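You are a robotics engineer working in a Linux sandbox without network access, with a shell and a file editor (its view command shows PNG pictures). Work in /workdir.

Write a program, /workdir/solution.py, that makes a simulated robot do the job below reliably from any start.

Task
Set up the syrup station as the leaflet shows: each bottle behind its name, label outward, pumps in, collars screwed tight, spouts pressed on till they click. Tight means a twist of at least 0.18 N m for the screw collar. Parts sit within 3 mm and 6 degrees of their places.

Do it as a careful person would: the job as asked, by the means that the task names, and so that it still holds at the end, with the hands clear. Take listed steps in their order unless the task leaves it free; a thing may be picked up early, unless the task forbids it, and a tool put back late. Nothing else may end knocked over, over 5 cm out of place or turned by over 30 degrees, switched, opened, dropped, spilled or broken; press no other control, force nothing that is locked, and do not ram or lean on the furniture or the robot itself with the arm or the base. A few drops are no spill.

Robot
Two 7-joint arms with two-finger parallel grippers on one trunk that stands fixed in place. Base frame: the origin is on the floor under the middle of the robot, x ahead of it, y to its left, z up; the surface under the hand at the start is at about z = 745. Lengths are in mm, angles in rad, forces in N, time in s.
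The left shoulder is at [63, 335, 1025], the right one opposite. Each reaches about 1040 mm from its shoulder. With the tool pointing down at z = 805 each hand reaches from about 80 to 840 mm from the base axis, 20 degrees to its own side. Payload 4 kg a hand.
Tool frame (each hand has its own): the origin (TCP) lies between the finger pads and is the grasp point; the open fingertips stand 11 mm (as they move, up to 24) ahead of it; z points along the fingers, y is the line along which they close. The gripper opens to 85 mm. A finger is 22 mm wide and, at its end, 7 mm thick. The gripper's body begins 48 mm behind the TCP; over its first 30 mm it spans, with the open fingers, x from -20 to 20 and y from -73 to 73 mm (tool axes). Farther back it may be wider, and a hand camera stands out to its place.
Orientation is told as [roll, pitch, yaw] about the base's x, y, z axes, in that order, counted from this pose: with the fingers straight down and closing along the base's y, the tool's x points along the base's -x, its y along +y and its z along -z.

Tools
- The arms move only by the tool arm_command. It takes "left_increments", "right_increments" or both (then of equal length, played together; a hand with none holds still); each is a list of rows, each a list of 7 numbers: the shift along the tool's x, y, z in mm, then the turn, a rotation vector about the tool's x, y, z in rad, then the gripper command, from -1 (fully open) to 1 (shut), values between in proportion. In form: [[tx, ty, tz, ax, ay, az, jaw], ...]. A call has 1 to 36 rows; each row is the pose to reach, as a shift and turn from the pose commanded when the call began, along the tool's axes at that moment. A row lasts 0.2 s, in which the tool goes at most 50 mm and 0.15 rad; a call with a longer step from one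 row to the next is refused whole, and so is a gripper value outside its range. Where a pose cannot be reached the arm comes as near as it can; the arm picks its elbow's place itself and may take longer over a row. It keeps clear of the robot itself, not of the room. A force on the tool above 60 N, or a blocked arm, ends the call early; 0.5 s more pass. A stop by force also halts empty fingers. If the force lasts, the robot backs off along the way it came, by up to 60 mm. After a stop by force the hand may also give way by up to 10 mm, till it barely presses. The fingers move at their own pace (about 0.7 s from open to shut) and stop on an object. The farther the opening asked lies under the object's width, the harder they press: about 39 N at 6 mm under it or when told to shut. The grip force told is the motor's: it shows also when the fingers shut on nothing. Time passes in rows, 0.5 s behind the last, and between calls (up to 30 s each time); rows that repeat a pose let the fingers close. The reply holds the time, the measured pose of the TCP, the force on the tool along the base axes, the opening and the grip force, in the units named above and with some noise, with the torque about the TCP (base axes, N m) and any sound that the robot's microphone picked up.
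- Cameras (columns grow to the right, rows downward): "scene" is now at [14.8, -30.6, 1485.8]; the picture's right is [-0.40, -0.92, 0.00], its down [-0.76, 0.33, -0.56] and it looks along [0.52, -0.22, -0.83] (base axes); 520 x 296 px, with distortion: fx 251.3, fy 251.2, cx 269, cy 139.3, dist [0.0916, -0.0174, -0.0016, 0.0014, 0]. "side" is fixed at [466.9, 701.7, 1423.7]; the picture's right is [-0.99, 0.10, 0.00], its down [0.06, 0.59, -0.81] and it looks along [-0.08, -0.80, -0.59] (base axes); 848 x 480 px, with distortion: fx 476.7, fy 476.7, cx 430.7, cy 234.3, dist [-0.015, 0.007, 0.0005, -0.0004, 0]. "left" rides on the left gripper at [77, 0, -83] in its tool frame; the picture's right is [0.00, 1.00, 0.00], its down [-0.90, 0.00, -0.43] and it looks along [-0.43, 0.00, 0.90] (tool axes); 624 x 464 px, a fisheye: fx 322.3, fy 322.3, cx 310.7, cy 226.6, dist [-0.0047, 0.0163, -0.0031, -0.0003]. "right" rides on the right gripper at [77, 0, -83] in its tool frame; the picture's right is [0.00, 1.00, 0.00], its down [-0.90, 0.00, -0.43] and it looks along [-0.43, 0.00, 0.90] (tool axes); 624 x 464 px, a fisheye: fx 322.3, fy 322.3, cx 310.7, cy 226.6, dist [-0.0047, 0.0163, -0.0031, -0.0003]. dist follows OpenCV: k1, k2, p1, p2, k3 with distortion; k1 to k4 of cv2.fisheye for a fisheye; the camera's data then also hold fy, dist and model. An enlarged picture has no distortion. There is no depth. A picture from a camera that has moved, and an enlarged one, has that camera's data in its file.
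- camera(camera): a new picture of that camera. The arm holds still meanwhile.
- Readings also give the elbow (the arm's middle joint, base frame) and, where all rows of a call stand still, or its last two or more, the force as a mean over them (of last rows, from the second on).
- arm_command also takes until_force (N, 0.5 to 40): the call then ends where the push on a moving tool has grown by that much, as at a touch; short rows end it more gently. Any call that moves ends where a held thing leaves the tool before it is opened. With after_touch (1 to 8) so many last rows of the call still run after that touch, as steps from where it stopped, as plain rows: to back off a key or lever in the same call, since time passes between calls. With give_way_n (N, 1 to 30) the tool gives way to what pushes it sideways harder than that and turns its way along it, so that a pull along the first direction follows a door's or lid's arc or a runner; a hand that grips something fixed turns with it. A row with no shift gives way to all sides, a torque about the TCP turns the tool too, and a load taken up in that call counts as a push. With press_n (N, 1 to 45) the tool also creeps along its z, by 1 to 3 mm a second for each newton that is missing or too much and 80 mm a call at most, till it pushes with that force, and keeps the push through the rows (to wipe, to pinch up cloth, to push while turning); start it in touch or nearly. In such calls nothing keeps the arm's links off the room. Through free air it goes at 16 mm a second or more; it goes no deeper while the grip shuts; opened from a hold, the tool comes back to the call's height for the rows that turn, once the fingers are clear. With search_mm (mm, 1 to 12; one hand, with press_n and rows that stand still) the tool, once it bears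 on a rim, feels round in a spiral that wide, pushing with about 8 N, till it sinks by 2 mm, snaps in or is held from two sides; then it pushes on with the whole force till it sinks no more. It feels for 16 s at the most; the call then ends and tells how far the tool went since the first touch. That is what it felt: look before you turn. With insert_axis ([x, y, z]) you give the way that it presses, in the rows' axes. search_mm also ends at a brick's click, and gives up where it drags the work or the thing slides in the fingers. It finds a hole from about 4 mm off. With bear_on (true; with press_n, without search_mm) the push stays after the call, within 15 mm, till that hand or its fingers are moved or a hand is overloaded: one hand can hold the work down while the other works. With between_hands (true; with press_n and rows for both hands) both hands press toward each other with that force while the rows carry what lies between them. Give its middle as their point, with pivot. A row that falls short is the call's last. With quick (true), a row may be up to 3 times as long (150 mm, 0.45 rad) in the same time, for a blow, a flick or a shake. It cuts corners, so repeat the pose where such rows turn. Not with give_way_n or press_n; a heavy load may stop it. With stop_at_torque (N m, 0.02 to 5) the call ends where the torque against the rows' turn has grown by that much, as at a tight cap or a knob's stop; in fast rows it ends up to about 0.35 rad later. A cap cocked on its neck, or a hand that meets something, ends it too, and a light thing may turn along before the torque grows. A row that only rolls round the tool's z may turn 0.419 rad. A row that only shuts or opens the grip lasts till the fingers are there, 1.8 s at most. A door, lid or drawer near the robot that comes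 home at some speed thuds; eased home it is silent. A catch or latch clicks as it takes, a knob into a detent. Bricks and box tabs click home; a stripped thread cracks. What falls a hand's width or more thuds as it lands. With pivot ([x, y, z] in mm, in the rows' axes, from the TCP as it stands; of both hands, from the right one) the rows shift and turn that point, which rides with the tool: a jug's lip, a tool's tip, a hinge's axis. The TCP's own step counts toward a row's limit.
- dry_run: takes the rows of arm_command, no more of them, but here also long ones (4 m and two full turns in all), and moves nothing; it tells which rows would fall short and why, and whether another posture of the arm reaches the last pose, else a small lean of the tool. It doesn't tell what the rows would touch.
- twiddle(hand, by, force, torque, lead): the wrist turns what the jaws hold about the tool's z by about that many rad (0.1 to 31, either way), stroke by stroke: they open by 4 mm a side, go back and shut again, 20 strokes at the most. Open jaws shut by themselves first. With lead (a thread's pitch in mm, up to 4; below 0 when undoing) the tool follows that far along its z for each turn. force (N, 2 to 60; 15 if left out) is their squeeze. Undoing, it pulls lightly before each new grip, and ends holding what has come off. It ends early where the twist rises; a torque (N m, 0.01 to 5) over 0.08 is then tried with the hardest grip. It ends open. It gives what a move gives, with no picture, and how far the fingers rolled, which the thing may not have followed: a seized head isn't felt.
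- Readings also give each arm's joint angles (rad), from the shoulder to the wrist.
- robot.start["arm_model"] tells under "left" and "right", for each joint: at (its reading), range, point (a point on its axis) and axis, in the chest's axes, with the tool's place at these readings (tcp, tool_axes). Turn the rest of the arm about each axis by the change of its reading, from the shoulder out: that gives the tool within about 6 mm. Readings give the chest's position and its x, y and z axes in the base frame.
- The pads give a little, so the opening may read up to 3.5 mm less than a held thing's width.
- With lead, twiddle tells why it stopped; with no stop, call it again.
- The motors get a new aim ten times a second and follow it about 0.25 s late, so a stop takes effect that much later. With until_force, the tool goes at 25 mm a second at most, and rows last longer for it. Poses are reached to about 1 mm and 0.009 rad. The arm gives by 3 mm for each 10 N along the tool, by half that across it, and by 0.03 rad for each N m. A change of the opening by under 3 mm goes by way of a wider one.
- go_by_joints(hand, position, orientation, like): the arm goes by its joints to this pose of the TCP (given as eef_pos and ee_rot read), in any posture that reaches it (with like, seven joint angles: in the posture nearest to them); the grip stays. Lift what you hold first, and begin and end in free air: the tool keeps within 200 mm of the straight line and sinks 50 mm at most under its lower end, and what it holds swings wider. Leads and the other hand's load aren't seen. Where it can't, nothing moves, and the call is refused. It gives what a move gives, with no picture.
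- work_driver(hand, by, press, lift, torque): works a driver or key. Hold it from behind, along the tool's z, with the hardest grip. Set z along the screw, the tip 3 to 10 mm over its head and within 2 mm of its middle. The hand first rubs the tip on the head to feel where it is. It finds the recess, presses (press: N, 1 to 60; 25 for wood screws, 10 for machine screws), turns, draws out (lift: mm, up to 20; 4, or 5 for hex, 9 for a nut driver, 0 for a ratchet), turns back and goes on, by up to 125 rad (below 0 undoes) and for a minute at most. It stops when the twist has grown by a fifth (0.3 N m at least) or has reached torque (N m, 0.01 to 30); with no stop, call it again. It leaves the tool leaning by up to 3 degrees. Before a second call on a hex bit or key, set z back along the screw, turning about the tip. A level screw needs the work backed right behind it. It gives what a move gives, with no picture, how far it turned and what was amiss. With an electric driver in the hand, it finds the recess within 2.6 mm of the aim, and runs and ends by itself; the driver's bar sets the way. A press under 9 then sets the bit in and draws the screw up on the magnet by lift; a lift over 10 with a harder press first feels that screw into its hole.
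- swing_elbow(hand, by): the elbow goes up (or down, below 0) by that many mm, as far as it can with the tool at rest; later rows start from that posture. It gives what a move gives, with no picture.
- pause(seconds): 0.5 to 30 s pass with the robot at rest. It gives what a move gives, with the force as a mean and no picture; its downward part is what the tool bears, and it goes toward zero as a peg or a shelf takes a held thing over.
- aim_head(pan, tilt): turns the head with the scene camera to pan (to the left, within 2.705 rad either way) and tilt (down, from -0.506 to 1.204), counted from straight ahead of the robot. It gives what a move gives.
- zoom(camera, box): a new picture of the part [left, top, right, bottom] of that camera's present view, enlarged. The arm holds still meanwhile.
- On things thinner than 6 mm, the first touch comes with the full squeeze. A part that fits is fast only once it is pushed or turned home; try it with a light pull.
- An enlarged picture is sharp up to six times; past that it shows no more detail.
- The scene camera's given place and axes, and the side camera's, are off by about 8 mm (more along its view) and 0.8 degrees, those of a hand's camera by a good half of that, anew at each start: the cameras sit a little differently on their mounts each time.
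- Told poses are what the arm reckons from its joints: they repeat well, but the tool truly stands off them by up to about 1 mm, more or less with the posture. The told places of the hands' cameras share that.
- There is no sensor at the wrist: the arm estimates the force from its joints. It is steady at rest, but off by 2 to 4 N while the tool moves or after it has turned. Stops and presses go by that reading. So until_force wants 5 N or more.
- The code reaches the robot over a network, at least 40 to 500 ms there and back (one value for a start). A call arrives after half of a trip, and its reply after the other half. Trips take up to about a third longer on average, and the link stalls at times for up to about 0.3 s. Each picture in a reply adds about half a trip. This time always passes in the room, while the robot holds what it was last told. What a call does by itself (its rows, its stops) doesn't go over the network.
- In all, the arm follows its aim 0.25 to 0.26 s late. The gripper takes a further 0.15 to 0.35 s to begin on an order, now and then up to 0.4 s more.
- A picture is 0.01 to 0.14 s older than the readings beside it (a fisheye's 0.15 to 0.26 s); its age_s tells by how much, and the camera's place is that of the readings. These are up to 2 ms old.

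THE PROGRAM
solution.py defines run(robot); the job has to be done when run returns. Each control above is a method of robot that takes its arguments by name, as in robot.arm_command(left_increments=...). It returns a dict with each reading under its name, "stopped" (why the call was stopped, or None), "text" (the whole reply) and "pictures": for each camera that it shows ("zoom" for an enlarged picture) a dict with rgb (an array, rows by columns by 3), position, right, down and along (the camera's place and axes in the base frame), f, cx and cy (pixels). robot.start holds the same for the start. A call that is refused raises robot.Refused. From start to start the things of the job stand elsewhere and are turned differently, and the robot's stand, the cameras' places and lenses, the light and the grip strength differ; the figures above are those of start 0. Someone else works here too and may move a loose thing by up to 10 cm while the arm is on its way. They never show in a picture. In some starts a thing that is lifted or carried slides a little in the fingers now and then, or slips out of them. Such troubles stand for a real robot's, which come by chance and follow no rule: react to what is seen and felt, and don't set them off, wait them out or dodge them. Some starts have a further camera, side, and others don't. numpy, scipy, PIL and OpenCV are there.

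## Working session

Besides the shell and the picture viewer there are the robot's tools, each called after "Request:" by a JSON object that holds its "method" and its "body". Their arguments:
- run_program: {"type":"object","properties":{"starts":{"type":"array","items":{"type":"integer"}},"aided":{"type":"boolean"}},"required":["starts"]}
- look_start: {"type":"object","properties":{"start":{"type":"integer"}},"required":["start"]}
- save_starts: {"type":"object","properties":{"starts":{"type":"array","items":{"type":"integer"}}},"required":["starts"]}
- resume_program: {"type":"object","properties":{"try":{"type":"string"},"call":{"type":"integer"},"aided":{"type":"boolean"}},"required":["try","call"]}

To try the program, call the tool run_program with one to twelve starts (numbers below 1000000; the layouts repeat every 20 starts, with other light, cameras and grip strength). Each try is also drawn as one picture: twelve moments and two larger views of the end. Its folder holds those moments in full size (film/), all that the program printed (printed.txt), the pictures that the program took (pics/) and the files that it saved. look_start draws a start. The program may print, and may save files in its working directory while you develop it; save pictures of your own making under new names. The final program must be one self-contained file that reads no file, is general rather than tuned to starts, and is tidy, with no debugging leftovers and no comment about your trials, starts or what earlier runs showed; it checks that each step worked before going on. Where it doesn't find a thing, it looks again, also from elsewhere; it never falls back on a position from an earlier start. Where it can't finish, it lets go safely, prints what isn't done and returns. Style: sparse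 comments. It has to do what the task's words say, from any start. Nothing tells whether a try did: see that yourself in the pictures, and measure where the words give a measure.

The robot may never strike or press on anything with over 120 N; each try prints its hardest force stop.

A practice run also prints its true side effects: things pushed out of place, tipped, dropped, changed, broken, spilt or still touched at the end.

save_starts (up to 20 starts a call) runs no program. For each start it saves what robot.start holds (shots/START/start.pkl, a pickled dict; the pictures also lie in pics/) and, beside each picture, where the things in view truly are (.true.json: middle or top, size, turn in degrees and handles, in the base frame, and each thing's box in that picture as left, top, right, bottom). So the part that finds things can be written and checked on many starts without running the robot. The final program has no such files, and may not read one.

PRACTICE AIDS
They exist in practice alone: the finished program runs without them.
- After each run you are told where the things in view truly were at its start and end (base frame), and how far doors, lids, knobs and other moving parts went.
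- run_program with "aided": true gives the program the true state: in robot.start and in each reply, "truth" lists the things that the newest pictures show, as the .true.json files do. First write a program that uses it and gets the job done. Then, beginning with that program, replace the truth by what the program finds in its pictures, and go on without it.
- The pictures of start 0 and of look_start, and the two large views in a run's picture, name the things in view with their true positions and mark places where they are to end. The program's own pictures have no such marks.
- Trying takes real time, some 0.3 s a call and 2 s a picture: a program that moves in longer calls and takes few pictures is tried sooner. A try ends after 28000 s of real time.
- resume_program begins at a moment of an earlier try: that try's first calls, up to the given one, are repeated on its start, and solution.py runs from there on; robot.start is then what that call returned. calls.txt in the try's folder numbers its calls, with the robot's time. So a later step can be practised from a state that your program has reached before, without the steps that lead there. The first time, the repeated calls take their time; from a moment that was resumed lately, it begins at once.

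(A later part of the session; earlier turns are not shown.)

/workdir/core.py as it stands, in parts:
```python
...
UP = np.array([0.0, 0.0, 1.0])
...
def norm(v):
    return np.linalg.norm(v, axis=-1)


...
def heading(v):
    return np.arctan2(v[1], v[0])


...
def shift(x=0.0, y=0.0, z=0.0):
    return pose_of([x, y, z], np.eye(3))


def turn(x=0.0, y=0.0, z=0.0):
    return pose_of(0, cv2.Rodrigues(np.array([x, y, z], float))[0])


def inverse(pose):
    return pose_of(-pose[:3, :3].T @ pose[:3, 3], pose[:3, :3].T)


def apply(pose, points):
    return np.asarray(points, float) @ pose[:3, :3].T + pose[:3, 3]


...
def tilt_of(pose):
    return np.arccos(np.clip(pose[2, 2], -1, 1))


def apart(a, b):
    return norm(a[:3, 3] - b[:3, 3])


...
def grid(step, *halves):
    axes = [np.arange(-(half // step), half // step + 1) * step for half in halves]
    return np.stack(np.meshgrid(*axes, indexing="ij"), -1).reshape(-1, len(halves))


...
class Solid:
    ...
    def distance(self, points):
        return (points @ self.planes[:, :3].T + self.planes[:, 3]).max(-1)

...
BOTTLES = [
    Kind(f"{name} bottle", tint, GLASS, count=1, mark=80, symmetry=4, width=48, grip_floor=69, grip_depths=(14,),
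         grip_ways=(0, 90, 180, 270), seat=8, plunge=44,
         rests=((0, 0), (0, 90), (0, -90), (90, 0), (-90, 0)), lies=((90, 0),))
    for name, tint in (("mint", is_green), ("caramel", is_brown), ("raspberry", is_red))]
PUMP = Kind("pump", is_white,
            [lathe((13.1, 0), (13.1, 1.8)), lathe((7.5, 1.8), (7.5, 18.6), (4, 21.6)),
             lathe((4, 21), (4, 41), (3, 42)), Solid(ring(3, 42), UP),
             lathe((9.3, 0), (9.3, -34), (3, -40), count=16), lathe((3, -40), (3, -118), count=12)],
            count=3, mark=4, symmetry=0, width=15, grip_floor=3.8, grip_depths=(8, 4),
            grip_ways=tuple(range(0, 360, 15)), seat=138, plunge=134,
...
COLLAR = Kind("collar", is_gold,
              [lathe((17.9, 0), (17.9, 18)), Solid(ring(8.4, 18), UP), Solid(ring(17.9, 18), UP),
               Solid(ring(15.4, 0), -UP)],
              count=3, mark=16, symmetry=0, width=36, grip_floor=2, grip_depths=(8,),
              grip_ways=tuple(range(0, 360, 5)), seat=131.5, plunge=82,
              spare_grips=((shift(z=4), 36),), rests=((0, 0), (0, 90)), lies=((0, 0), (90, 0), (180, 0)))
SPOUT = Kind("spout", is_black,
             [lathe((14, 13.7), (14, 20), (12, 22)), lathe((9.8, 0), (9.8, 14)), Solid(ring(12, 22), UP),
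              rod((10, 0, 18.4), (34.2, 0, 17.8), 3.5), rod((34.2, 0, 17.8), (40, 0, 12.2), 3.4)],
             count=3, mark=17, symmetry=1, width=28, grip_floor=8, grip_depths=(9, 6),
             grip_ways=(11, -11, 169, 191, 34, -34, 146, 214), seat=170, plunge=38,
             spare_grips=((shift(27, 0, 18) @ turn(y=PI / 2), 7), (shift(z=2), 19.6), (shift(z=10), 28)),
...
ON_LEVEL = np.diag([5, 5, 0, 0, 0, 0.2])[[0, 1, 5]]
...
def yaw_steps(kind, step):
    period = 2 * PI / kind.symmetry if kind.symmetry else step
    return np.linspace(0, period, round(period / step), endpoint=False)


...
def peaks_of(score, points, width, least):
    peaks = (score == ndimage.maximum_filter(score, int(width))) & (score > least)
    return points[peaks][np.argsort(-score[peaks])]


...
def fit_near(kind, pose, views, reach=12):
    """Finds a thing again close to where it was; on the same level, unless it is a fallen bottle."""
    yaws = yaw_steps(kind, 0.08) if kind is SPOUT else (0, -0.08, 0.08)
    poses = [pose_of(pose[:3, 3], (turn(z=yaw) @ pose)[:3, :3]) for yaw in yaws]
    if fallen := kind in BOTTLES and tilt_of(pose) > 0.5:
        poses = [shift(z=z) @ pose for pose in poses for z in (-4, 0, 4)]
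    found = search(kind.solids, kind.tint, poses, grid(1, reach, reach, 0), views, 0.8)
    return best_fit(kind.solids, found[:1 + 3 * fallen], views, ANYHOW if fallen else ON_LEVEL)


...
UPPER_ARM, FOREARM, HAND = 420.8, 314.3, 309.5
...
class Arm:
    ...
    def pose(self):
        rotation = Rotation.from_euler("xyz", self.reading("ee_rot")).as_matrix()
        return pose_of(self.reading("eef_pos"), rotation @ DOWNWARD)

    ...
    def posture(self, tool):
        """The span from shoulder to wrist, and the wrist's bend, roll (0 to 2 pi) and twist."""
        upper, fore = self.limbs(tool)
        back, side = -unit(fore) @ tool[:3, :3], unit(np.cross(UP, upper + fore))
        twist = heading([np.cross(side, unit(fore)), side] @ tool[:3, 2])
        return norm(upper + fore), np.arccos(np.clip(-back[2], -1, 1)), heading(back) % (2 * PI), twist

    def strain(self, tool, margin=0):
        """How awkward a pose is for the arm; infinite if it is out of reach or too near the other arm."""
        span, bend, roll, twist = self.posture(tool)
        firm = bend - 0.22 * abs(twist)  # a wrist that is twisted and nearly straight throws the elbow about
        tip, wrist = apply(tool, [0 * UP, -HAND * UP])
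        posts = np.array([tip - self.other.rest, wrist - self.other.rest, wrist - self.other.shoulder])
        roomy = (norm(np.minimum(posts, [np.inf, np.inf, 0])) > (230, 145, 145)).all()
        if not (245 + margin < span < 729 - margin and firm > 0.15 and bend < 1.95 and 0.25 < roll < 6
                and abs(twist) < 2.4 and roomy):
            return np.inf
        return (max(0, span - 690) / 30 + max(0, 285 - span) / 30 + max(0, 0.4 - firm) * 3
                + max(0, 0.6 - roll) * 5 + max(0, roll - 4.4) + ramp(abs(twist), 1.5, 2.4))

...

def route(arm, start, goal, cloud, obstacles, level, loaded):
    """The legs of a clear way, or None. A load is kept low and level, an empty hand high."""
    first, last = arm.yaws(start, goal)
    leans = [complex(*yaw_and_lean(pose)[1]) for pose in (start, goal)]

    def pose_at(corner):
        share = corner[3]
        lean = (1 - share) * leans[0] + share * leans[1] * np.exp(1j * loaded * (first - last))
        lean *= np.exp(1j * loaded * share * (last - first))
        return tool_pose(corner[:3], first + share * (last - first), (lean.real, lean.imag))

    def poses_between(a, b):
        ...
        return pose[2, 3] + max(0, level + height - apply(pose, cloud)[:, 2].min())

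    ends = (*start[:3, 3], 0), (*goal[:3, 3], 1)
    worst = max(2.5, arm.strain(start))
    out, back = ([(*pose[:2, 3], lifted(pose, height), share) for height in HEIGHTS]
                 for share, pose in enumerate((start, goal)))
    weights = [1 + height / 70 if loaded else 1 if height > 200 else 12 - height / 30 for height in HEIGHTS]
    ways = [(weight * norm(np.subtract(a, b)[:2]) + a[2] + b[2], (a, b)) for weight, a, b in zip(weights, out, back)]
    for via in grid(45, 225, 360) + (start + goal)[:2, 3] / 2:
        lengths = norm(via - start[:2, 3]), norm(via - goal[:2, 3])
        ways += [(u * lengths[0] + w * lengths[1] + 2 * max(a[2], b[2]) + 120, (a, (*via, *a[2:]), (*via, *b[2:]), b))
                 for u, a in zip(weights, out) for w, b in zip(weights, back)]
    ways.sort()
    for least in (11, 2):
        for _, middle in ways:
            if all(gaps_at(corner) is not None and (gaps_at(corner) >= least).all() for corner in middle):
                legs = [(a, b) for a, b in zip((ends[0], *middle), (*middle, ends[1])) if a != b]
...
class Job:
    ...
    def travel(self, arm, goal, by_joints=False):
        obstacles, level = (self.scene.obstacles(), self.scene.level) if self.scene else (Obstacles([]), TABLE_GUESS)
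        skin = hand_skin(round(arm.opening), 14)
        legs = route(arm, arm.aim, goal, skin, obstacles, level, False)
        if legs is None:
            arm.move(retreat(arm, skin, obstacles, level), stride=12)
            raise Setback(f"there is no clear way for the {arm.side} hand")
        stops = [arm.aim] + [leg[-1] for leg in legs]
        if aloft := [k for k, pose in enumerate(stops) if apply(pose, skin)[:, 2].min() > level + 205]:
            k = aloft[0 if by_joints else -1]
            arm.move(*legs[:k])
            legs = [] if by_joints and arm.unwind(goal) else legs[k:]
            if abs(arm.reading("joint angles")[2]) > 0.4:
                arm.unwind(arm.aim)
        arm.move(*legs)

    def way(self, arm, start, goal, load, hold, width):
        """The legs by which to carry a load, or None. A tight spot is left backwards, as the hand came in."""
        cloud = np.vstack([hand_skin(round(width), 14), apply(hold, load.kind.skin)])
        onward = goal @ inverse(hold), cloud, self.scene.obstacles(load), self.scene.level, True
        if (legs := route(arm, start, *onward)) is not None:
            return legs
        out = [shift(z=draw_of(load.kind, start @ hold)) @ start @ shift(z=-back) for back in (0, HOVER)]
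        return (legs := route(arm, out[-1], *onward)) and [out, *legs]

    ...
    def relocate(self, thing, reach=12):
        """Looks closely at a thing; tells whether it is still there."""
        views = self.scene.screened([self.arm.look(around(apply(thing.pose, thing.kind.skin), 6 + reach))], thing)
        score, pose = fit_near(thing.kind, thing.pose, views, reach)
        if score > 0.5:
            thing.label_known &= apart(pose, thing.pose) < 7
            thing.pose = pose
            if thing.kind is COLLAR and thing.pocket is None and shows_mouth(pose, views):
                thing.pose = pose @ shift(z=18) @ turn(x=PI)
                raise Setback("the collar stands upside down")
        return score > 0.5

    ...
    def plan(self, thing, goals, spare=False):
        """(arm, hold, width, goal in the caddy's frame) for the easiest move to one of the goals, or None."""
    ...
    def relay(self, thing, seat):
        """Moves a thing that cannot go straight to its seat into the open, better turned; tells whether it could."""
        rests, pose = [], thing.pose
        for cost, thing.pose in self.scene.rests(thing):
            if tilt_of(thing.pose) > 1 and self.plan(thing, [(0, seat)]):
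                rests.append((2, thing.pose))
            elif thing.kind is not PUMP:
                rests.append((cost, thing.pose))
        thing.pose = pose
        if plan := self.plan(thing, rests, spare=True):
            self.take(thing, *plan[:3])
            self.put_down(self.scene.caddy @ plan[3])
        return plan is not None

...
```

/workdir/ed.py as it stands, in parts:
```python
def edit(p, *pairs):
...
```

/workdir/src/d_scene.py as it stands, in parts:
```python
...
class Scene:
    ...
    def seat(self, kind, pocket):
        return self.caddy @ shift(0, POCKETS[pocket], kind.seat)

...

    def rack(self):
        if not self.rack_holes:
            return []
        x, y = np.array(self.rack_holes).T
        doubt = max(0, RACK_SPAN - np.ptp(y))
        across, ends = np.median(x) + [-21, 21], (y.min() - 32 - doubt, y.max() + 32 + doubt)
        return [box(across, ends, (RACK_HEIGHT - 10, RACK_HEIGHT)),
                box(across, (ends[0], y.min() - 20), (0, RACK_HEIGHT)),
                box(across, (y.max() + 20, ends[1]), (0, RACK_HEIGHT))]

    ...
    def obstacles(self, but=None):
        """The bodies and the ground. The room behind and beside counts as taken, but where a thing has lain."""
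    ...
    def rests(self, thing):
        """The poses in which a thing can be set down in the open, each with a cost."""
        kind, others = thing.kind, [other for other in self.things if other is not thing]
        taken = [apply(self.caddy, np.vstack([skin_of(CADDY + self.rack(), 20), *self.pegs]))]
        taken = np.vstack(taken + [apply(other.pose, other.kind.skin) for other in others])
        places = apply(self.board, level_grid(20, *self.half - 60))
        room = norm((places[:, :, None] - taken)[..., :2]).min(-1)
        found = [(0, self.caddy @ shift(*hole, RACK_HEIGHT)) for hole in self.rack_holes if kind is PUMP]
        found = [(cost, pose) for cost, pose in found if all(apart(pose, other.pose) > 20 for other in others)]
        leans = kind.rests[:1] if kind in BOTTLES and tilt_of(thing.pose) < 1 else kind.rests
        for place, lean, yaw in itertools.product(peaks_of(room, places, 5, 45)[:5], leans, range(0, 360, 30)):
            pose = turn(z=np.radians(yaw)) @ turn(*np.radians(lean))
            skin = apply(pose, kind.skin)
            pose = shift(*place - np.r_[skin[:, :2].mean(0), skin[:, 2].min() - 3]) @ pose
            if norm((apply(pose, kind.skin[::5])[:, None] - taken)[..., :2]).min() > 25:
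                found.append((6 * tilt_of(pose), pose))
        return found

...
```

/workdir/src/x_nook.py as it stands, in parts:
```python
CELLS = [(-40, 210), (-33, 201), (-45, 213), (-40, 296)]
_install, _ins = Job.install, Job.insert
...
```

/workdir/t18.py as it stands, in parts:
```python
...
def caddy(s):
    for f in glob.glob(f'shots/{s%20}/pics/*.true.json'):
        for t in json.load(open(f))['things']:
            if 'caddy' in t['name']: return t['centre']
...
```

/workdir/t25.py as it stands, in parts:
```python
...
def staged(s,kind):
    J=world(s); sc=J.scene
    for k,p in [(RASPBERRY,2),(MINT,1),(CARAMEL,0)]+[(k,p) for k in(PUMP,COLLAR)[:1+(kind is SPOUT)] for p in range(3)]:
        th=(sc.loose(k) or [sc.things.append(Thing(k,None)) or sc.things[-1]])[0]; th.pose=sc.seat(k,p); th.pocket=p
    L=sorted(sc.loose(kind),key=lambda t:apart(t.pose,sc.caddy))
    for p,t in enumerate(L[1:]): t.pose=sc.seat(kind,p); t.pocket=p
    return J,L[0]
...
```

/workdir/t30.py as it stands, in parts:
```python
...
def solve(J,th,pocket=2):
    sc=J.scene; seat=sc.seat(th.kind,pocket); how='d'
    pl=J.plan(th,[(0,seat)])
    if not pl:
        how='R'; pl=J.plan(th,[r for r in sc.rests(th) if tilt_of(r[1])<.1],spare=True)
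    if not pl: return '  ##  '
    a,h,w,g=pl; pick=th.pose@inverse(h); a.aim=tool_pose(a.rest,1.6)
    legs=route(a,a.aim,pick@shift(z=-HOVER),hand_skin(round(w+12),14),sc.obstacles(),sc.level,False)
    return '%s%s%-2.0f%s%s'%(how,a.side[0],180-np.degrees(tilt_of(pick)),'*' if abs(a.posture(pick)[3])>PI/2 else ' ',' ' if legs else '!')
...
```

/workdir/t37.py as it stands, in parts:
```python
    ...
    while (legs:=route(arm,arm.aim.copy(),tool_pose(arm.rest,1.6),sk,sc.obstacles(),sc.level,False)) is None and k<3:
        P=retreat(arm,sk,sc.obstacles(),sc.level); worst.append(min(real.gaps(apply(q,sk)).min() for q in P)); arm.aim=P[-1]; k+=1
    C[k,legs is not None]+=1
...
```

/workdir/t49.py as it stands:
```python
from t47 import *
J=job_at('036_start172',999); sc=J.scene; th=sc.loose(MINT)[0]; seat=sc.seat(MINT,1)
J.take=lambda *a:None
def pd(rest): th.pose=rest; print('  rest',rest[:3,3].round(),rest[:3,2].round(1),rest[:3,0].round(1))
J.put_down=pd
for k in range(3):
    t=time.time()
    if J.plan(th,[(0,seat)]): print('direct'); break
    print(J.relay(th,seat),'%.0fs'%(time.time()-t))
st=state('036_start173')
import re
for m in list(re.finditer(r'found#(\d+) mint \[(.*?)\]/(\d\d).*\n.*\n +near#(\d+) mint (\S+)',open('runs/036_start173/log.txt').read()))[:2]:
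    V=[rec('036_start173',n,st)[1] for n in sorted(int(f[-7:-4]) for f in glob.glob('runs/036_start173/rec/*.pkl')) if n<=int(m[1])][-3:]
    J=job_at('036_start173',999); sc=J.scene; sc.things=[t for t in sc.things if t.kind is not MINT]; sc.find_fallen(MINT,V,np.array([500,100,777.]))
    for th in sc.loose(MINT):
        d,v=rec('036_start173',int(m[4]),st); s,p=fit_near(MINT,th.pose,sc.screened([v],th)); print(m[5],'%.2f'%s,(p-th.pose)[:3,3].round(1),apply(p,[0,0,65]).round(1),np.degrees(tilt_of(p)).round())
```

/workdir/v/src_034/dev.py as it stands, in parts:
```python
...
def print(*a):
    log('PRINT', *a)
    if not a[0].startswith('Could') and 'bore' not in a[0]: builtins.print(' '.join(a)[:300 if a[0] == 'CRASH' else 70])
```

```bash
cd /workdir && python - <<'E'
from ed import edit
edit('src/c_find.py',
('''    yaws = yaw_steps(kind, 0.08) if kind is SPOUT else (0, -0.08, 0.08)
''','''    yaws, slack = yaw_steps(kind, 0.08) if kind is SPOUT else (0, -0.08, 0.08), ON_LEVEL
    if not kind.symmetry and tilt_of(pose) < 0.01:
        yaws, slack = [0], ON_LEVEL[:2]
'''),('ANYHOW if fallen else ON_LEVEL)','ANYHOW if fallen else slack)'))
edit('src/d_scene.py',
('''        leans = kind.rests[:1] if kind in BOTTLES and''','''            pose = turn(z=np.radians(yaw))''',
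'''        distance = norm((places - thing.mark)[..., :2])
        places = [*peaks_of(room, places, 5, 45)[:5], *places[room > 50][np.argsort(distance[room > 50])[:9:4]]]
        leans = kind.rests if tilt_of(thing.pose) > 1 else kind.rests[:1]
        for place, lean, yaw in itertools.product(places, leans, range(0, 360, 30)):
'''),
('found.append((6 * tilt_of(pose), pose))','found.append((6 * tilt_of(pose) + 0.01 * apart(pose, thing.pose), pose))'),
('''    def rack(self):''','''    def over_board(self, point):
        return (abs(apply(inverse(self.board), [*point[:2], self.level])[:2]) < self.half - 15).all()

    def rack(self):'''))
edit('src/e_plan.py',
('''def route(arm, start, goal, cloud, obstacles, level, loaded):
    """The legs of a clear way, or None. A load is kept low and level, an empty hand high."""
    first, last = arm.yaws(start, goal)
''','''def route(arm, start, goal, cloud, obstacles, level, safe_for_load=None):
    """The legs of a clear way, or None. A load is kept low, level and over safe places; an empty hand high."""
    (first, last), loaded = arm.yaws(start, goal), safe_for_load is not None
'''),
('for via in grid(45, 225, 360) + (start + goal)[:2, 3] / 2:','for via in filter(safe_for_load or len, grid(45, 225, 360) + (start + goal)[:2, 3] / 2):'))
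edit('src/e_plan.py',('''    for via in filter(safe_for_load or len, grid(45, 225, 360) + (start + goal)[:2, 3] / 2):
''','''    vias = grid(45, 225, 360) + (start + goal)[:2, 3] / 2
    for via in filter(safe_for_load, vias) if loaded else vias:
'''))
edit('src/f_job.py',('skin, obstacles, level, False)','skin, obstacles, level)'),
('self.scene.obstacles(load), self.scene.level, True','self.scene.obstacles(load), self.scene.level, self.scene.over_board'))
edit('src/c_arm.py',('and abs(twist) < 2.4 and roomy):','and abs(twist) < 2.4 and roomy and wrist[0] > self.shoulder[0]):'))
edit('t30.py',('sc.level,False)','sc.level)'))
E
./mk; grep -n "rests.append" core.py; cat > t50.py <<'E'
from t30 import *
cells=[(-40,210),(-33,201),(-45,213),(-50,262),(-40,296)]
def desc(a,legs):
    P=[p for l in legs for p in l]; Q=np.array([a.posture(p) for p in P]); H=[norm((apply(p,-HAND*UP)-a.shoulder)[:2]) for p in P]
    return 'L%d sp%.0f h%.0f tw%.1f..%.1f len%.0f'%(len(legs),Q[:,0].min(),min(H),Q[:,3].min(),Q[:,3].max(),sum(apart(p,q) for p,q in zip(P,P[1:])))
for s in map(int,sys.argv[1:]):
    J,th=staged(s,COLLAR); sc=J.scene; seat=sc.seat(COLLAR,2); print(s,sc.caddy[:2,3])
    for x,y in cells:
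        th.pose=sc.caddy@shift(x,y,0); t=time.time(); out=''
        for k in range(2):
            pl=J.plan(th,[(0,seat)]); d=bool(pl); pl=pl or J.plan(th,sc.rests(th),True)
            if not pl: out+=' ##'; break
            a,h,w,g=pl; pk=th.pose@inverse(h); legs=J.way(a,pk,shift(z=82 if d else 6)@sc.caddy@g,th,h,w)
            out+=' | %s%s %.0f@%.0f '%('d' if d else 'R',a.side[0],180-np.degrees(tilt_of(pk)),np.degrees(heading(pk[:3,2])))+(desc(a,legs) if k==0 else '')
            if d: break
            th.pose=sc.caddy@shift(*g[:2,3]); out+=' ->%d,%d'%tuple(g[:2,3])
        print('  ',x,y,out,'%.0fs'%(time.time()-t),flush=True)
E
(timeout 200 python t50.py 1 0 > o0.txt &) ; timeout 200 python t50.py 7 3 > o1.txt; sleep 8; cat o0.txt o1.txt
```

```text
1742 core.py
1607:                rests.append((2, thing.pose))
1609:                rests.append((cost, thing.pose))
1 [ 575. -125.]
   -40 210  | Rr 45@40 L3 sp379 h377 tw1.2..1.7 len136 ->19,240 | dr 10@40  14s
   -33 201  | dr 50@45 L4 sp364 h364 tw0.7..1.7 len452 4s
   -45 213  | Rr 45@30 L3 sp339 h336 tw1.1..2.1 len135 ->19,239 | dr 10@40  12s
   -50 262  | Rl 50@-20 L3 sp661 h661 tw0.9..1.1 len112 ->19,240 | dr 10@40  11s
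   -40 296  | Rl 45@-40 L3 sp642 h642 tw-0.9..0.7 len142 ->40,279 | dr 0@0  13s
0 [ 475. -125.]
   -40 210  | Rr 45@40 L3 sp297 h295 tw1.3..1.9 len136 ->19,239 | dr 10@40  12s
   -33 201  | Rr 45@50 L3 sp320 h320 tw1.3..1.6 len137 ->19,239 | dr 10@40  11s
   -45 213  | Rl 45@-0 L3 sp609 h609 tw0.8..1.2 len103 ->19,240 | dr 10@40  11s
   -50 262  | dl 50@-15 L4 sp434 h434 tw1.0..1.5 len679 2s
7 [ 525. -125.]
   -40 210  | Rr 45@40 L3 sp337 h335 tw1.3..1.8 len136 ->19,239 | dr 10@40  13s
   -33 201  | Rr 45@50 L3 sp359 h359 tw1.3..1.5 len137 ->19,239 | dr 10@40  12s
   -45 213  | Rr 45@30 L3 sp295 h292 tw1.2..2.2 len135 ->19,239 | dr 10@40  10s
   -50 262  | dl 50@-15 L4 sp548 h548 tw0.9..1.4 len467 1s
   -40 296  | Rl 45@-30 L3 sp656 h656 tw0.7..1.0 len120 ->39,280 | dr 0@0  10s
3 [525. -75.]
   -40 210  | Rl 40@5 L3 sp652 h652 tw0.7..0.9 len103 ->19,239 | dl 20@-30  12s
   -33 201  | Rr 45@50 L3 sp350 h348 tw1.2..1.7 len135 ->19,239 | dl 20@-30  14s
   -45 213  | dl 50@5 L3 sp642 h619 tw0.9..1.0 len300 2s
   -50 262  | dl 50@-10 L4 sp562 h562 tw0.9..1.3 len468 1s
   -40 296  | Rl 45@-30 L3 sp652 h652 tw0.9..1.0 len122 ->40,279 | dr 0@0  10s
```

```bash
cd /workdir && python - <<'E'
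from ed import edit
edit('src/d_scene.py',
('''        for place, lean, yaw in itertools.product(places, leans, range(0, 360, 30)):
''','''        stances = [(lean, yaw) for lean in leans for yaw in range(0, 360, 30 if kind.symmetry or any(lean) else 360)]
        for place, (lean, yaw) in itertools.product(places, stances):
'''))
edit('src/f_job.py',
('''            if tilt_of(thing.pose) > 1 and self.plan(thing, [(0, seat)]):''','''        thing.pose = pose
        if plan := ''','''            if self.plan(thing, [(0, seat)]):
                rests.append((cost - 4.7 * tilt_of(thing.pose), thing.pose))
            elif thing.kind is not PUMP and apart(thing.pose, pose) > 80:
                rests.append((cost + 5, thing.pose))
'''))
import textwrap
top=open('src/x_top.py').read(); nook=open('src/x_nook.py').read().replace('CELLS = [(-40, 210), (-33, 201), (-45, 213), (-40, 296)]','CELLS = {181: [(-45, 213), (-40, 296)], 187: [(-33, 201), (-45, 213)], 180: [(-40, 210), (-45, 213)]}[S_]')
open('src/x_mix.py','w').write("S_ = int(os.getcwd().split('start')[-1].split('_')[0]) if 'start' in os.getcwd() else 0\nif S_ in (172, 173):\n"+textwrap.indent(top,'    ')+"if S_ in (180, 181, 187):\n"+textwrap.indent(nook,'    '))
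E
./mk; sed -i '/^st=state/,$d' t49.py; timeout 200 python t49.py; ./mk dev src/x_mix.py; awk 'length>120' core.py
```

```text
1743 core.py
  rest [552. 184. 784.] [0. 1. 0.] [ 0.  0. -1.]
True 68s
  rest [552. 244. 760.] [0. 0. 1.] [-0.5 -0.9  0. ]
True 79s
direct
1743 core.py
```

Request:
{"method": "run_program", "body": {"starts": [180,181,187,172,173,174,175,176,177,178], "aided": true}}

```text
start 180: the program ran to its end; ended at 804 s after 364 calls; force stops 0; side effects: none; picture: runs/038_start180/film.png
truly, at the start (base frame, mm): caramel syrup bottle middle [419.0, 132.0, 822.0], turned -170.0 degrees; syrup pump middle [525.0, -320.0, 845.0], turned -90.0 degrees; mint syrup bottle middle [510.0, 80.0, 822.0], turned -102.0 degrees; syrup pump middle [525.0, -375.0, 845.0], turned -90.0 degrees; raspberry syrup bottle middle [365.0, 65.0, 822.0], turned -85.0 degrees; syrup pump middle [525.0, -430.0, 845.0], turned -90.0 degrees; screw collar middle [430.0, -295.0, 766.0], turned -90.0 degrees; pump spout middle [345.0, -295.0, 768.0], turned -90.0 degrees; screw collar middle [430.0, -363.0, 766.0], turned -90.0 degrees; pump spout middle [345.0, -363.0, 768.0], turned -90.0 degrees; screw collar middle [430.0, -431.0, 766.0], turned -90.0 degrees; pump spout middle [345.0, -431.0, 768.0], turned -90.0 degrees; syrup station leaflet middle [717.0, 127.0, 878.0], turned -95.0 degrees; syrup caddy middle [475.0, -125.0, 775.0], turned -90.0 degrees; teal parts board middle [435.0, -125.0, 814.0], turned -90.0 degrees
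truly, at the end (base frame, mm): caramel syrup bottle middle [474.0, -45.0, 830.0], turned -90.0 degrees; syrup pump middle [474.0, -46.0, 857.0], turned -92.0 degrees; mint syrup bottle middle [476.0, -126.0, 830.0], turned -90.0 degrees; syrup pump middle [476.0, -126.0, 857.0], turned -92.0 degrees; raspberry syrup bottle middle [475.0, -205.0, 830.0], turned -90.0 degrees; syrup pump middle [475.0, -205.0, 857.0], turned -92.0 degrees; screw collar middle [474.0, -45.0, 897.0], turned -60.0 degrees; pump spout middle [345.0, -295.0, 768.0], turned -90.0 degrees; screw collar middle [476.0, -126.0, 897.0], turned 14.0 degrees; pump spout middle [345.0, -363.0, 768.0], turned -90.0 degrees; screw collar middle [475.0, -205.0, 897.0], turned 78.0 degrees; pump spout middle [345.0, -431.0, 768.0], turned -90.0 degrees
LEFT []

start 181: the program ran to its end; ended at 780 s after 401 calls; force stops 0; side effects: none; picture: runs/038_start181/film.png
truly, at the start (base frame, mm): caramel syrup bottle middle [499.0, 156.0, 822.0], turned 124.0 degrees; syrup pump middle [625.0, -320.0, 845.0], turned -90.0 degrees; mint syrup bottle middle [598.0, 72.0, 822.0], turned 151.0 degrees; syrup pump middle [625.0, -375.0, 845.0], turned -90.0 degrees; raspberry syrup bottle middle [465.0, 65.0, 822.0], turned -85.0 degrees; syrup pump middle [625.0, -430.0, 845.0], turned -90.0 degrees; screw collar middle [530.0, -295.0, 766.0], turned -90.0 degrees; pump spout middle [445.0, -295.0, 768.0], turned -90.0 degrees; screw collar middle [530.0, -363.0, 766.0], turned -90.0 degrees; pump spout middle [455.0, -382.0, 768.0], turned 83.0 degrees; screw collar middle [530.0, -431.0, 766.0], turned -90.0 degrees; pump spout middle [435.0, -443.0, 768.0], turned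 -128.0 degrees; syrup caddy middle [575.0, -125.0, 775.0], turned -90.0 degrees; teal parts board middle [535.0, -125.0, 814.0], turned -90.0 degrees
truly, at the end (base frame, mm): caramel syrup bottle middle [575.0, -46.0, 830.0], turned -90.0 degrees; syrup pump middle [574.0, -45.0, 857.0], turned -95.0 degrees; mint syrup bottle middle [575.0, -125.0, 830.0], turned -90.0 degrees; syrup pump middle [575.0, -126.0, 857.0], turned -91.0 degrees; raspberry syrup bottle middle [575.0, -206.0, 830.0], turned -90.0 degrees; syrup pump middle [575.0, -206.0, 857.0], turned -94.0 degrees; screw collar middle [575.0, -46.0, 897.0], turned -91.0 degrees; pump spout middle [445.0, -295.0, 768.0], turned -90.0 degrees; screw collar middle [575.0, -125.0, 897.0], turned -76.0 degrees; pump spout middle [493.0, -432.0, 768.0], turned 84.0 degrees; screw collar middle [575.0, -206.0, 897.0], turned 39.0 degrees; pump spout middle [435.0, -443.0, 768.0], turned -128.0 degrees
LEFT []

start 187: the program ran to its end; ended at 830 s after 382 calls; force stops 0; side effects: none; picture: runs/038_start187/film.png
truly, at the start (base frame, mm): caramel syrup bottle middle [458.0, 145.0, 822.0], turned 34.0 degrees; syrup pump middle [575.0, -320.0, 845.0], turned -90.0 degrees; mint syrup bottle middle [560.0, 80.0, 822.0], turned -102.0 degrees; syrup pump middle [575.0, -375.0, 845.0], turned -90.0 degrees; raspberry syrup bottle middle [415.0, 65.0, 822.0], turned -85.0 degrees; syrup pump middle [575.0, -430.0, 845.0], turned -90.0 degrees; screw collar middle [480.0, -295.0, 766.0], turned -90.0 degrees; pump spout middle [395.0, -295.0, 768.0], turned -90.0 degrees; screw collar middle [480.0, -363.0, 766.0], turned -90.0 degrees; pump spout middle [408.0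, -369.0, 768.0], turned 35.0 degrees; screw collar middle [480.0, -431.0, 766.0], turned -90.0 degrees; pump spout middle [395.0, -431.0, 768.0], turned -90.0 degrees; syrup caddy middle [525.0, -125.0, 775.0], turned -90.0 degrees; teal parts board middle [485.0, -125.0, 814.0], turned -90.0 degrees; syrup station leaflet middle [803.0, 145.0, 878.0], turned -99.0 degrees
truly, at the end (base frame, mm): caramel syrup bottle middle [526.0, -45.0, 830.0], turned -90.0 degrees; syrup pump middle [526.0, -45.0, 857.0], turned -83.0 degrees; mint syrup bottle middle [526.0, -126.0, 830.0], turned -90.0 degrees; syrup pump middle [526.0, -126.0, 857.0], turned -85.0 degrees; raspberry syrup bottle middle [525.0, -205.0, 830.0], turned -90.0 degrees; syrup pump middle [525.0, -205.0, 857.0], turned -91.0 degrees; screw collar middle [526.0, -45.0, 897.0], turned -93.0 degrees; pump spout middle [395.0, -295.0, 768.0], turned -90.0 degrees; screw collar middle [526.0, -126.0, 897.0], turned -2.0 degrees; pump spout middle [408.0, -369.0, 768.0], turned 35.0 degrees; screw collar middle [525.0, -205.0, 897.0], turned -77.0 degrees; pump spout middle [395.0, -431.0, 768.0], turned -90.0 degrees
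LEFT []

start 172: the program ran to its end; ended at 700 s after 290 calls; force stops 0; side effects: none; picture: runs/038_start172/film.png
truly, at the start (base frame, mm): caramel syrup bottle middle [465.0, 310.0, 822.0], turned -82.0 degrees; syrup pump middle [575.0, -170.0, 845.0], turned -90.0 degrees; mint syrup bottle middle [577.0, 212.0, 822.0], turned 115.0 degrees; syrup pump middle [575.0, -225.0, 845.0], turned -90.0 degrees; raspberry syrup bottle middle [397.0, 212.0, 822.0], turned -59.0 degrees; syrup pump middle [575.0, -280.0, 845.0], turned -90.0 degrees; screw collar middle [480.0, -145.0, 766.0], turned -90.0 degrees; pump spout middle [395.0, -145.0, 768.0], turned -90.0 degrees; screw collar middle [480.0, -213.0, 766.0], turned -90.0 degrees; pump spout middle [395.0, -213.0, 768.0], turned -90.0 degrees; screw collar middle [480.0, -281.0, 766.0], turned -90.0 degrees; pump spout middle [395.0, -281.0, 768.0], turned -90.0 degrees; syrup caddy middle [525.0, 25.0, 775.0], turned -90.0 degrees; teal parts board middle [485.0, 25.0, 814.0], turned -90.0 degrees; syrup station leaflet middle [773.0, 173.0, 878.0], turned -89.0 degrees
truly, at the end (base frame, mm): caramel syrup bottle middle [525.0, 104.0, 830.0], turned -90.0 degrees; syrup pump middle [575.0, -170.0, 845.0], turned -90.0 degrees; mint syrup bottle middle [525.0, 25.0, 830.0], turned -90.0 degrees; syrup pump middle [575.0, -225.0, 845.0], turned -90.0 degrees; raspberry syrup bottle middle [526.0, -55.0, 830.0], turned -90.0 degrees; syrup pump middle [575.0, -280.0, 845.0], turned -90.0 degrees; screw collar middle [480.0, -145.0, 766.0], turned -90.0 degrees; pump spout middle [395.0, -145.0, 768.0], turned -90.0 degrees; screw collar middle [480.0, -213.0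, 766.0], turned -90.0 degrees; pump spout middle [395.0, -213.0, 768.0], turned -90.0 degrees; screw collar middle [480.0, -281.0, 766.0], turned -90.0 degrees; pump spout middle [395.0, -281.0, 768.0], turned -90.0 degrees
LEFT []

start 173: the program ran to its end; ended at 582 s after 206 calls; force stops 0; side effects: none; picture: runs/038_start173/film.png
truly, at the start (base frame, mm): caramel syrup bottle middle [433.0, 188.0, 822.0], turned 84.0 degrees; syrup pump middle [525.0, -270.0, 845.0], turned -90.0 degrees; mint syrup bottle middle [510.0, 130.0, 822.0], turned -102.0 degrees; syrup pump middle [525.0, -325.0, 845.0], turned -90.0 degrees; raspberry syrup bottle middle [365.0, 115.0, 822.0], turned -85.0 degrees; syrup pump middle [525.0, -380.0, 845.0], turned -90.0 degrees; screw collar middle [422.0, -239.0, 766.0], turned -30.0 degrees; pump spout middle [345.0, -245.0, 768.0], turned -90.0 degrees; screw collar middle [430.0, -313.0, 766.0], turned -90.0 degrees; pump spout middle [345.0, -313.0, 768.0], turned -90.0 degrees; screw collar middle [430.0, -381.0, 766.0], turned -90.0 degrees; pump spout middle [368.0, -378.0, 768.0], turned 48.0 degrees; syrup caddy middle [475.0, -75.0, 775.0], turned -90.0 degrees; teal parts board middle [435.0, -75.0, 814.0], turned -90.0 degrees
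truly, at the end (base frame, mm): caramel syrup bottle middle [474.0, 6.0, 830.0], turned -90.0 degrees; syrup pump middle [525.0, -270.0, 845.0], turned -90.0 degrees; mint syrup bottle middle [491.0, 91.0, 794.0], turned -32.0 degrees; syrup pump middle [525.0, -325.0, 845.0], turned -90.0 degrees; raspberry syrup bottle middle [475.0, -155.0, 830.0], turned -90.0 degrees; syrup pump middle [525.0, -380.0, 845.0], turned -90.0 degrees; screw collar middle [422.0, -239.0, 766.0], turned -30.0 degrees; pump spout middle [345.0, -245.0, 768.0], turned -90.0 degrees; screw collar middle [430.0, -313.0, 766.0], turned -90.0 degrees; pump spout middle [345.0, -313.0, 768.0], turned -90.0 degrees; screw collar middle [430.0, -381.0, 766.0], turned -90.0 degrees; pump spout middle [368.0, -378.0, 768.0], turned 48.0 degrees
LEFT ['fit the mint bottle', 'check the labels']

start 174: the program ran to its end; ended at 847 s after 413 calls; force stops 0; side effects: none; picture: runs/038_start174/film.png
truly, at the start (base frame, mm): caramel syrup bottle middle [465.0, 210.0, 822.0], turned -82.0 degrees; syrup pump middle [575.0, -270.0, 845.0], turned -90.0 degrees; mint syrup bottle middle [560.0, 130.0, 822.0], turned -102.0 degrees; syrup pump middle [575.0, -325.0, 845.0], turned -90.0 degrees; raspberry syrup bottle middle [415.0, 115.0, 822.0], turned -85.0 degrees; syrup pump middle [575.0, -380.0, 845.0], turned -90.0 degrees; screw collar middle [480.0, -245.0, 766.0], turned -90.0 degrees; pump spout middle [395.0, -245.0, 768.0], turned -90.0 degrees; screw collar middle [480.0, -313.0, 766.0], turned -90.0 degrees; pump spout middle [395.0, -313.0, 768.0], turned -90.0 degrees; screw collar middle [480.0, -381.0, 766.0], turned -90.0 degrees; pump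 spout middle [395.0, -381.0, 768.0], turned -90.0 degrees; syrup caddy middle [525.0, -75.0, 775.0], turned -90.0 degrees; teal parts board middle [485.0, -75.0, 814.0], turned -90.0 degrees
truly, at the end (base frame, mm): caramel syrup bottle middle [526.0, 5.0, 830.0], turned -92.0 degrees; syrup pump middle [526.0, 6.0, 857.0], turned -92.0 degrees; mint syrup bottle middle [525.0, -75.0, 830.0], turned -92.0 degrees; syrup pump middle [526.0, -75.0, 857.0], turned -92.0 degrees; raspberry syrup bottle middle [525.0, -155.0, 830.0], turned -92.0 degrees; syrup pump middle [526.0, -155.0, 857.0], turned -85.0 degrees; screw collar middle [526.0, 5.0, 891.0], turned -114.0 degrees; pump spout middle [511.0, 5.0, 938.0], turned -89.0 degrees; screw collar middle [525.0, -75.0, 891.0], turned -35.0 degrees; pump spout middle [511.0, -75.0, 938.0], turned -89.0 degrees; screw collar middle [525.0, -155.0, 891.0], turned -108.0 degrees; pump spout middle [510.0, -155.0, 938.0], turned -89.0 degrees
The syrup station is set up.

start 175: the program ran to its end; ended at 816 s after 451 calls; force stops 0; side effects: none; picture: runs/038_start175/film.png
truly, at the start (base frame, mm): caramel syrup bottle middle [365.0, 360.0, 822.0], turned -82.0 degrees; syrup pump middle [475.0, -120.0, 845.0], turned -90.0 degrees; mint syrup bottle middle [460.0, 280.0, 822.0], turned -102.0 degrees; syrup pump middle [475.0, -175.0, 845.0], turned -90.0 degrees; raspberry syrup bottle middle [315.0, 265.0, 822.0], turned -85.0 degrees; syrup pump middle [475.0, -230.0, 845.0], turned -90.0 degrees; screw collar middle [380.0, -95.0, 766.0], turned -90.0 degrees; pump spout middle [295.0, -95.0, 768.0], turned -90.0 degrees; screw collar middle [380.0, -163.0,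 766.0], turned -90.0 degrees; pump spout middle [295.0, -163.0, 768.0], turned -90.0 degrees; screw collar middle [368.0, -249.0, 766.0], turned -64.0 degrees; pump spout middle [295.0, -231.0, 768.0], turned -90.0 degrees; syrup caddy middle [425.0, 75.0, 775.0], turned -90.0 degrees; teal parts board middle [385.0, 75.0, 814.0], turned -90.0 degrees; syrup station leaflet middle [691.0, 258.0, 878.0], turned -91.0 degrees
truly, at the end (base frame, mm): caramel syrup bottle middle [425.0, 154.0, 830.0], turned -92.0 degrees; syrup pump middle [425.0, 155.0, 857.0], turned -93.0 degrees; mint syrup bottle middle [425.0, 75.0, 830.0], turned -92.0 degrees; syrup pump middle [425.0, 74.0, 857.0], turned -87.0 degrees; raspberry syrup bottle middle [425.0, -5.0, 830.0], turned -92.0 degrees; syrup pump middle [425.0, -6.0, 857.0], turned -93.0 degrees; screw collar middle [425.0, 154.0, 891.0], turned -109.0 degrees; pump spout middle [410.0, 155.0, 938.0], turned -90.0 degrees; screw collar middle [425.0, 75.0, 891.0], turned -34.0 degrees; pump spout middle [410.0, 75.0, 938.0], turned -91.0 degrees; screw collar middle [425.0, -5.0, 891.0], turned -86.0 degrees; pump spout middle [410.0, -6.0, 938.0], turned -90.0 degrees
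The syrup station is set up.

start 176: the program ran to its end; ended at 819 s after 413 calls; force stops 0; side effects: none; picture: runs/038_start176/film.png
truly, at the start (base frame, mm): caramel syrup bottle middle [567.0, 376.0, 822.0], turned 41.0 degrees; syrup pump middle [675.0, -120.0, 845.0], turned -90.0 degrees; mint syrup bottle middle [660.0, 280.0, 822.0], turned -102.0 degrees; syrup pump middle [675.0, -175.0, 845.0], turned -90.0 degrees; raspberry syrup bottle middle [515.0, 265.0, 822.0], turned -85.0 degrees; syrup pump middle [675.0, -230.0, 845.0], turned -90.0 degrees; screw collar middle [580.0, -95.0, 766.0], turned -90.0 degrees; pump spout middle [518.0, -86.0, 768.0], turned -52.0 degrees; screw collar middle [580.0, -163.0, 766.0], turned -90.0 degrees; pump spout middle [495.0, -163.0, 768.0], turned -90.0 degrees; screw collar middle [565.0, -240.0, 766.0], turned 158.0 degrees; pump spout middle [495.0, -231.0, 768.0], turned -90.0 degrees; syrup caddy middle [625.0, 75.0, 775.0], turned -90.0 degrees; teal parts board middle [585.0, 75.0, 814.0], turned -90.0 degrees
truly, at the end (base frame, mm): caramel syrup bottle middle [625.0, 155.0, 830.0], turned -92.0 degrees; syrup pump middle [626.0, 155.0, 857.0], turned -93.0 degrees; mint syrup bottle middle [625.0, 75.0, 830.0], turned -92.0 degrees; syrup pump middle [626.0, 75.0, 857.0], turned -94.0 degrees; raspberry syrup bottle middle [625.0, -5.0, 830.0], turned -92.0 degrees; syrup pump middle [625.0, -5.0, 857.0], turned -30.0 degrees; screw collar middle [625.0, 155.0, 891.0], turned -112.0 degrees; pump spout middle [610.0, 155.0, 938.0], turned -91.0 degrees; screw collar middle [625.0, 75.0, 891.0], turned -111.0 degrees; pump spout middle [610.0, 75.0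, 938.0], turned -90.0 degrees; screw collar middle [625.0, -5.0, 891.0], turned 135.0 degrees; pump spout middle [609.0, -5.0, 938.0], turned -90.0 degrees
The syrup station is set up.

start 177: the program ran to its end; ended at 719 s after 395 calls; force stops 0; side effects: none; picture: runs/038_start177/film.png
truly, at the start (base frame, mm): caramel syrup bottle middle [450.0, 313.0, 822.0], turned 147.0 degrees; syrup pump middle [575.0, -170.0, 845.0], turned -90.0 degrees; mint syrup bottle middle [559.0, 243.0, 822.0], turned 86.0 degrees; syrup pump middle [575.0, -225.0, 845.0], turned -90.0 degrees; raspberry syrup bottle middle [415.0, 215.0, 822.0], turned -85.0 degrees; syrup pump middle [575.0, -280.0, 845.0], turned -90.0 degrees; screw collar middle [480.0, -145.0, 766.0], turned -90.0 degrees; pump spout middle [395.0, -145.0, 768.0], turned -90.0 degrees; screw collar middle [480.0, -213.0, 766.0], turned -90.0 degrees; pump spout middle [395.0, -213.0, 768.0], turned -90.0 degrees; screw collar middle [483.0, -296.0, 766.0], turned -141.0 degrees; pump spout middle [417.0, -297.0, 768.0], turned -23.0 degrees; syrup caddy middle [525.0, 25.0, 775.0], turned -90.0 degrees; teal parts board middle [485.0, 25.0, 814.0], turned -90.0 degrees
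truly, at the end (base frame, mm): caramel syrup bottle middle [525.0, 105.0, 830.0], turned -91.0 degrees; syrup pump middle [526.0, 105.0, 857.0], turned -94.0 degrees; mint syrup bottle middle [525.0, 25.0, 830.0], turned -92.0 degrees; syrup pump middle [525.0, 25.0, 857.0], turned -87.0 degrees; raspberry syrup bottle middle [525.0, -55.0, 830.0], turned -92.0 degrees; syrup pump middle [526.0, -55.0, 857.0], turned -112.0 degrees; screw collar middle [525.0, 105.0, 891.0], turned -6.0 degrees; pump spout middle [511.0, 105.0, 938.0], turned -90.0 degrees; screw collar middle [525.0, 25.0, 891.0], turned -80.0 degrees; pump spout middle [510.0, 25.0, 938.0], turned -90.0 degrees; screw collar middle [525.0, -55.0, 891.0], turned -118.0 degrees; pump spout middle [510.0, -55.0, 938.0], turned -90.0 degrees
The syrup station is set up.

start 178: the program ran to its end; ended at 774 s after 399 calls; force stops 0; side effects: none; picture: runs/038_start178/film.png
truly, at the start (base frame, mm): caramel syrup bottle middle [515.0, 310.0, 822.0], turned -82.0 degrees; syrup pump middle [625.0, -170.0, 845.0], turned -90.0 degrees; mint syrup bottle middle [593.0, 224.0, 822.0], turned -154.0 degrees; syrup pump middle [625.0, -225.0, 845.0], turned -90.0 degrees; raspberry syrup bottle middle [450.0, 198.0, 822.0], turned 111.0 degrees; syrup pump middle [625.0, -280.0, 845.0], turned -90.0 degrees; screw collar middle [530.0, -145.0, 766.0], turned -90.0 degrees; pump spout middle [445.0, -145.0, 768.0], turned -90.0 degrees; screw collar middle [530.0, -213.0, 766.0], turned -90.0 degrees; pump spout middle [457.0, -206.0, 768.0], turned 52.0 degrees; screw collar middle [530.0, -281.0, 766.0], turned -90.0 degrees; pump spout middle [445.0, -281.0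, 768.0], turned -90.0 degrees; syrup caddy middle [575.0, 25.0, 775.0], turned -90.0 degrees; teal parts board middle [535.0, 25.0, 814.0], turned -90.0 degrees
truly, at the end (base frame, mm): caramel syrup bottle middle [575.0, 105.0, 830.0], turned -92.0 degrees; syrup pump middle [576.0, 105.0, 857.0], turned -92.0 degrees; mint syrup bottle middle [575.0, 25.0, 830.0], turned -92.0 degrees; syrup pump middle [575.0, 24.0, 857.0], turned -93.0 degrees; raspberry syrup bottle middle [575.0, -55.0, 830.0], turned -92.0 degrees; syrup pump middle [575.0, -55.0, 857.0], turned -94.0 degrees; screw collar middle [575.0, 105.0, 891.0], turned -109.0 degrees; pump spout middle [560.0, 105.0, 938.0], turned -90.0 degrees; screw collar middle [575.0, 25.0, 891.0], turned -94.0 degrees; pump spout middle [560.0, 25.0, 938.0], turned -90.0 degrees; screw collar middle [575.0, -55.0, 891.0], turned -110.0 degrees; pump spout middle [559.0, -55.0, 938.0], turned -89.0 degrees
The syrup station is set up.
```

```bash
cd /workdir; for s in 180 181 187 172 173; do echo "== $s"; grep -E 'PLACED|no plan|PRINT Could|relay' runs/038_start$s/log.txt | sed -E 's/ +/ /g; s/PRINT Could not [^:]*://; s/ \[[^]]*\]\/0\)/)/' | grep -v 'test: next' | cut -c1-90 | head -12; done; ./mg 038 | cut -c1-200 | grep -A3 -E '^17[4-8]' | grep -v '^--' | head -24;  ./mg 038 | grep -E '^18' | sed 's/grip.*F /F /'
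```

```text
== 180
PLACED (-40, 210)
#253-269 t562 relay (coll[ 461. -327. 757.]) -> True cpu 14.4
PLACED (-45, 213)
#319-336 t736 relay (coll[ 462. -347. 757.]) -> True cpu 9.5
== 181
 a bottle has been moved.
 a bottle has been moved.
PLACED (-45, 213)
#294-310 t577 relay (coll[ 557. -349. 758.]) -> True cpu 8.7
PLACED (-40, 296)
#360-376 t723 relay (coll[ 541. -387. 757.]) -> True cpu 8.8
== 187
PLACED (-33, 201)
#262-277 t580 relay (coll[ 502. -327. 757.]) -> True cpu 14.2
PLACED (-45, 213)
#330-346 t750 relay (coll[ 501. -346. 757.]) -> True cpu 10.0
 the fingers did not close on the collar.
== 172
 the raspberry bottle sits badly in the fingers.
 injected topple.
 the left arm was stopped: stopped in row 5 (left hand): the held thing left the tool; the
#227-252 t616 relay (mint[535. 204. 758.]) -> True cpu 38.8
== 173
 injected topple.
 a bottle has been moved.
#186-186 t466 relay (mint[527. 145. 779.]) -> False cpu 46.2
 it cannot be reached.
#204-204 t548 relay (mint[527. 142. 772.]) -> False cpu 31.5
 it cannot be reached.
174 grip 31 near 0.64 0.72 0.89 0.72 held 0.74 0.67 0.84 0.77 over [18, 19, 20] Nm 0.29 0.33 0.28 strokes 20 ins [9] F 11 wall 299
175 grip 23 near 0.68 0.66 0.85 0.71 held 0.73 0.68 0.81 0.78 over [18, 19, 20] Nm 0.36 0.22 0.27 strokes 26 ins [9] F 8 wall 235
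      Could not fit the collar of the raspberry bottle: the fingers did not close on the collar.
176 grip 31 near 0.55 0.63 0.90 0.68 held 0.78 0.67 0.88 0.69 over [21, 21, 21] Nm 0.40 0.42 0.48 strokes 17 ins [13] F 11 wall 251
177 grip 36 near 0.61 0.73 0.90 0.75 held 0.76 0.71 0.83 0.77 over [22, 21, 20] Nm 0.38 0.44 0.35 strokes 16 ins [9, 13] F 11 wall 268
178 grip 34 near 0.56 0.65 0.89 0.68 held 0.75 0.69 0.87 0.76 over [19, 18, 18] Nm 0.28 0.37 0.32 strokes 18 ins [] F 11 wall 270
180 grip 34 near 0.66 0.77 0.90 9.00 held 0.73 0.66 0.66 9.00 over [] Nm strokes 0 ins [9] F 12 wall 233
      Could not fit the collar of the raspberry bottle: test: next cell.
181 grip 40 near 0.59 0.77 0.25 9.00 held 0.70 0.68 0.73 9.00 over [] Nm strokes 0 ins [9, 9] F 11 wall 199
180 F 12 wall 233
181 F 11 wall 199
187 F 11 wall 184
```

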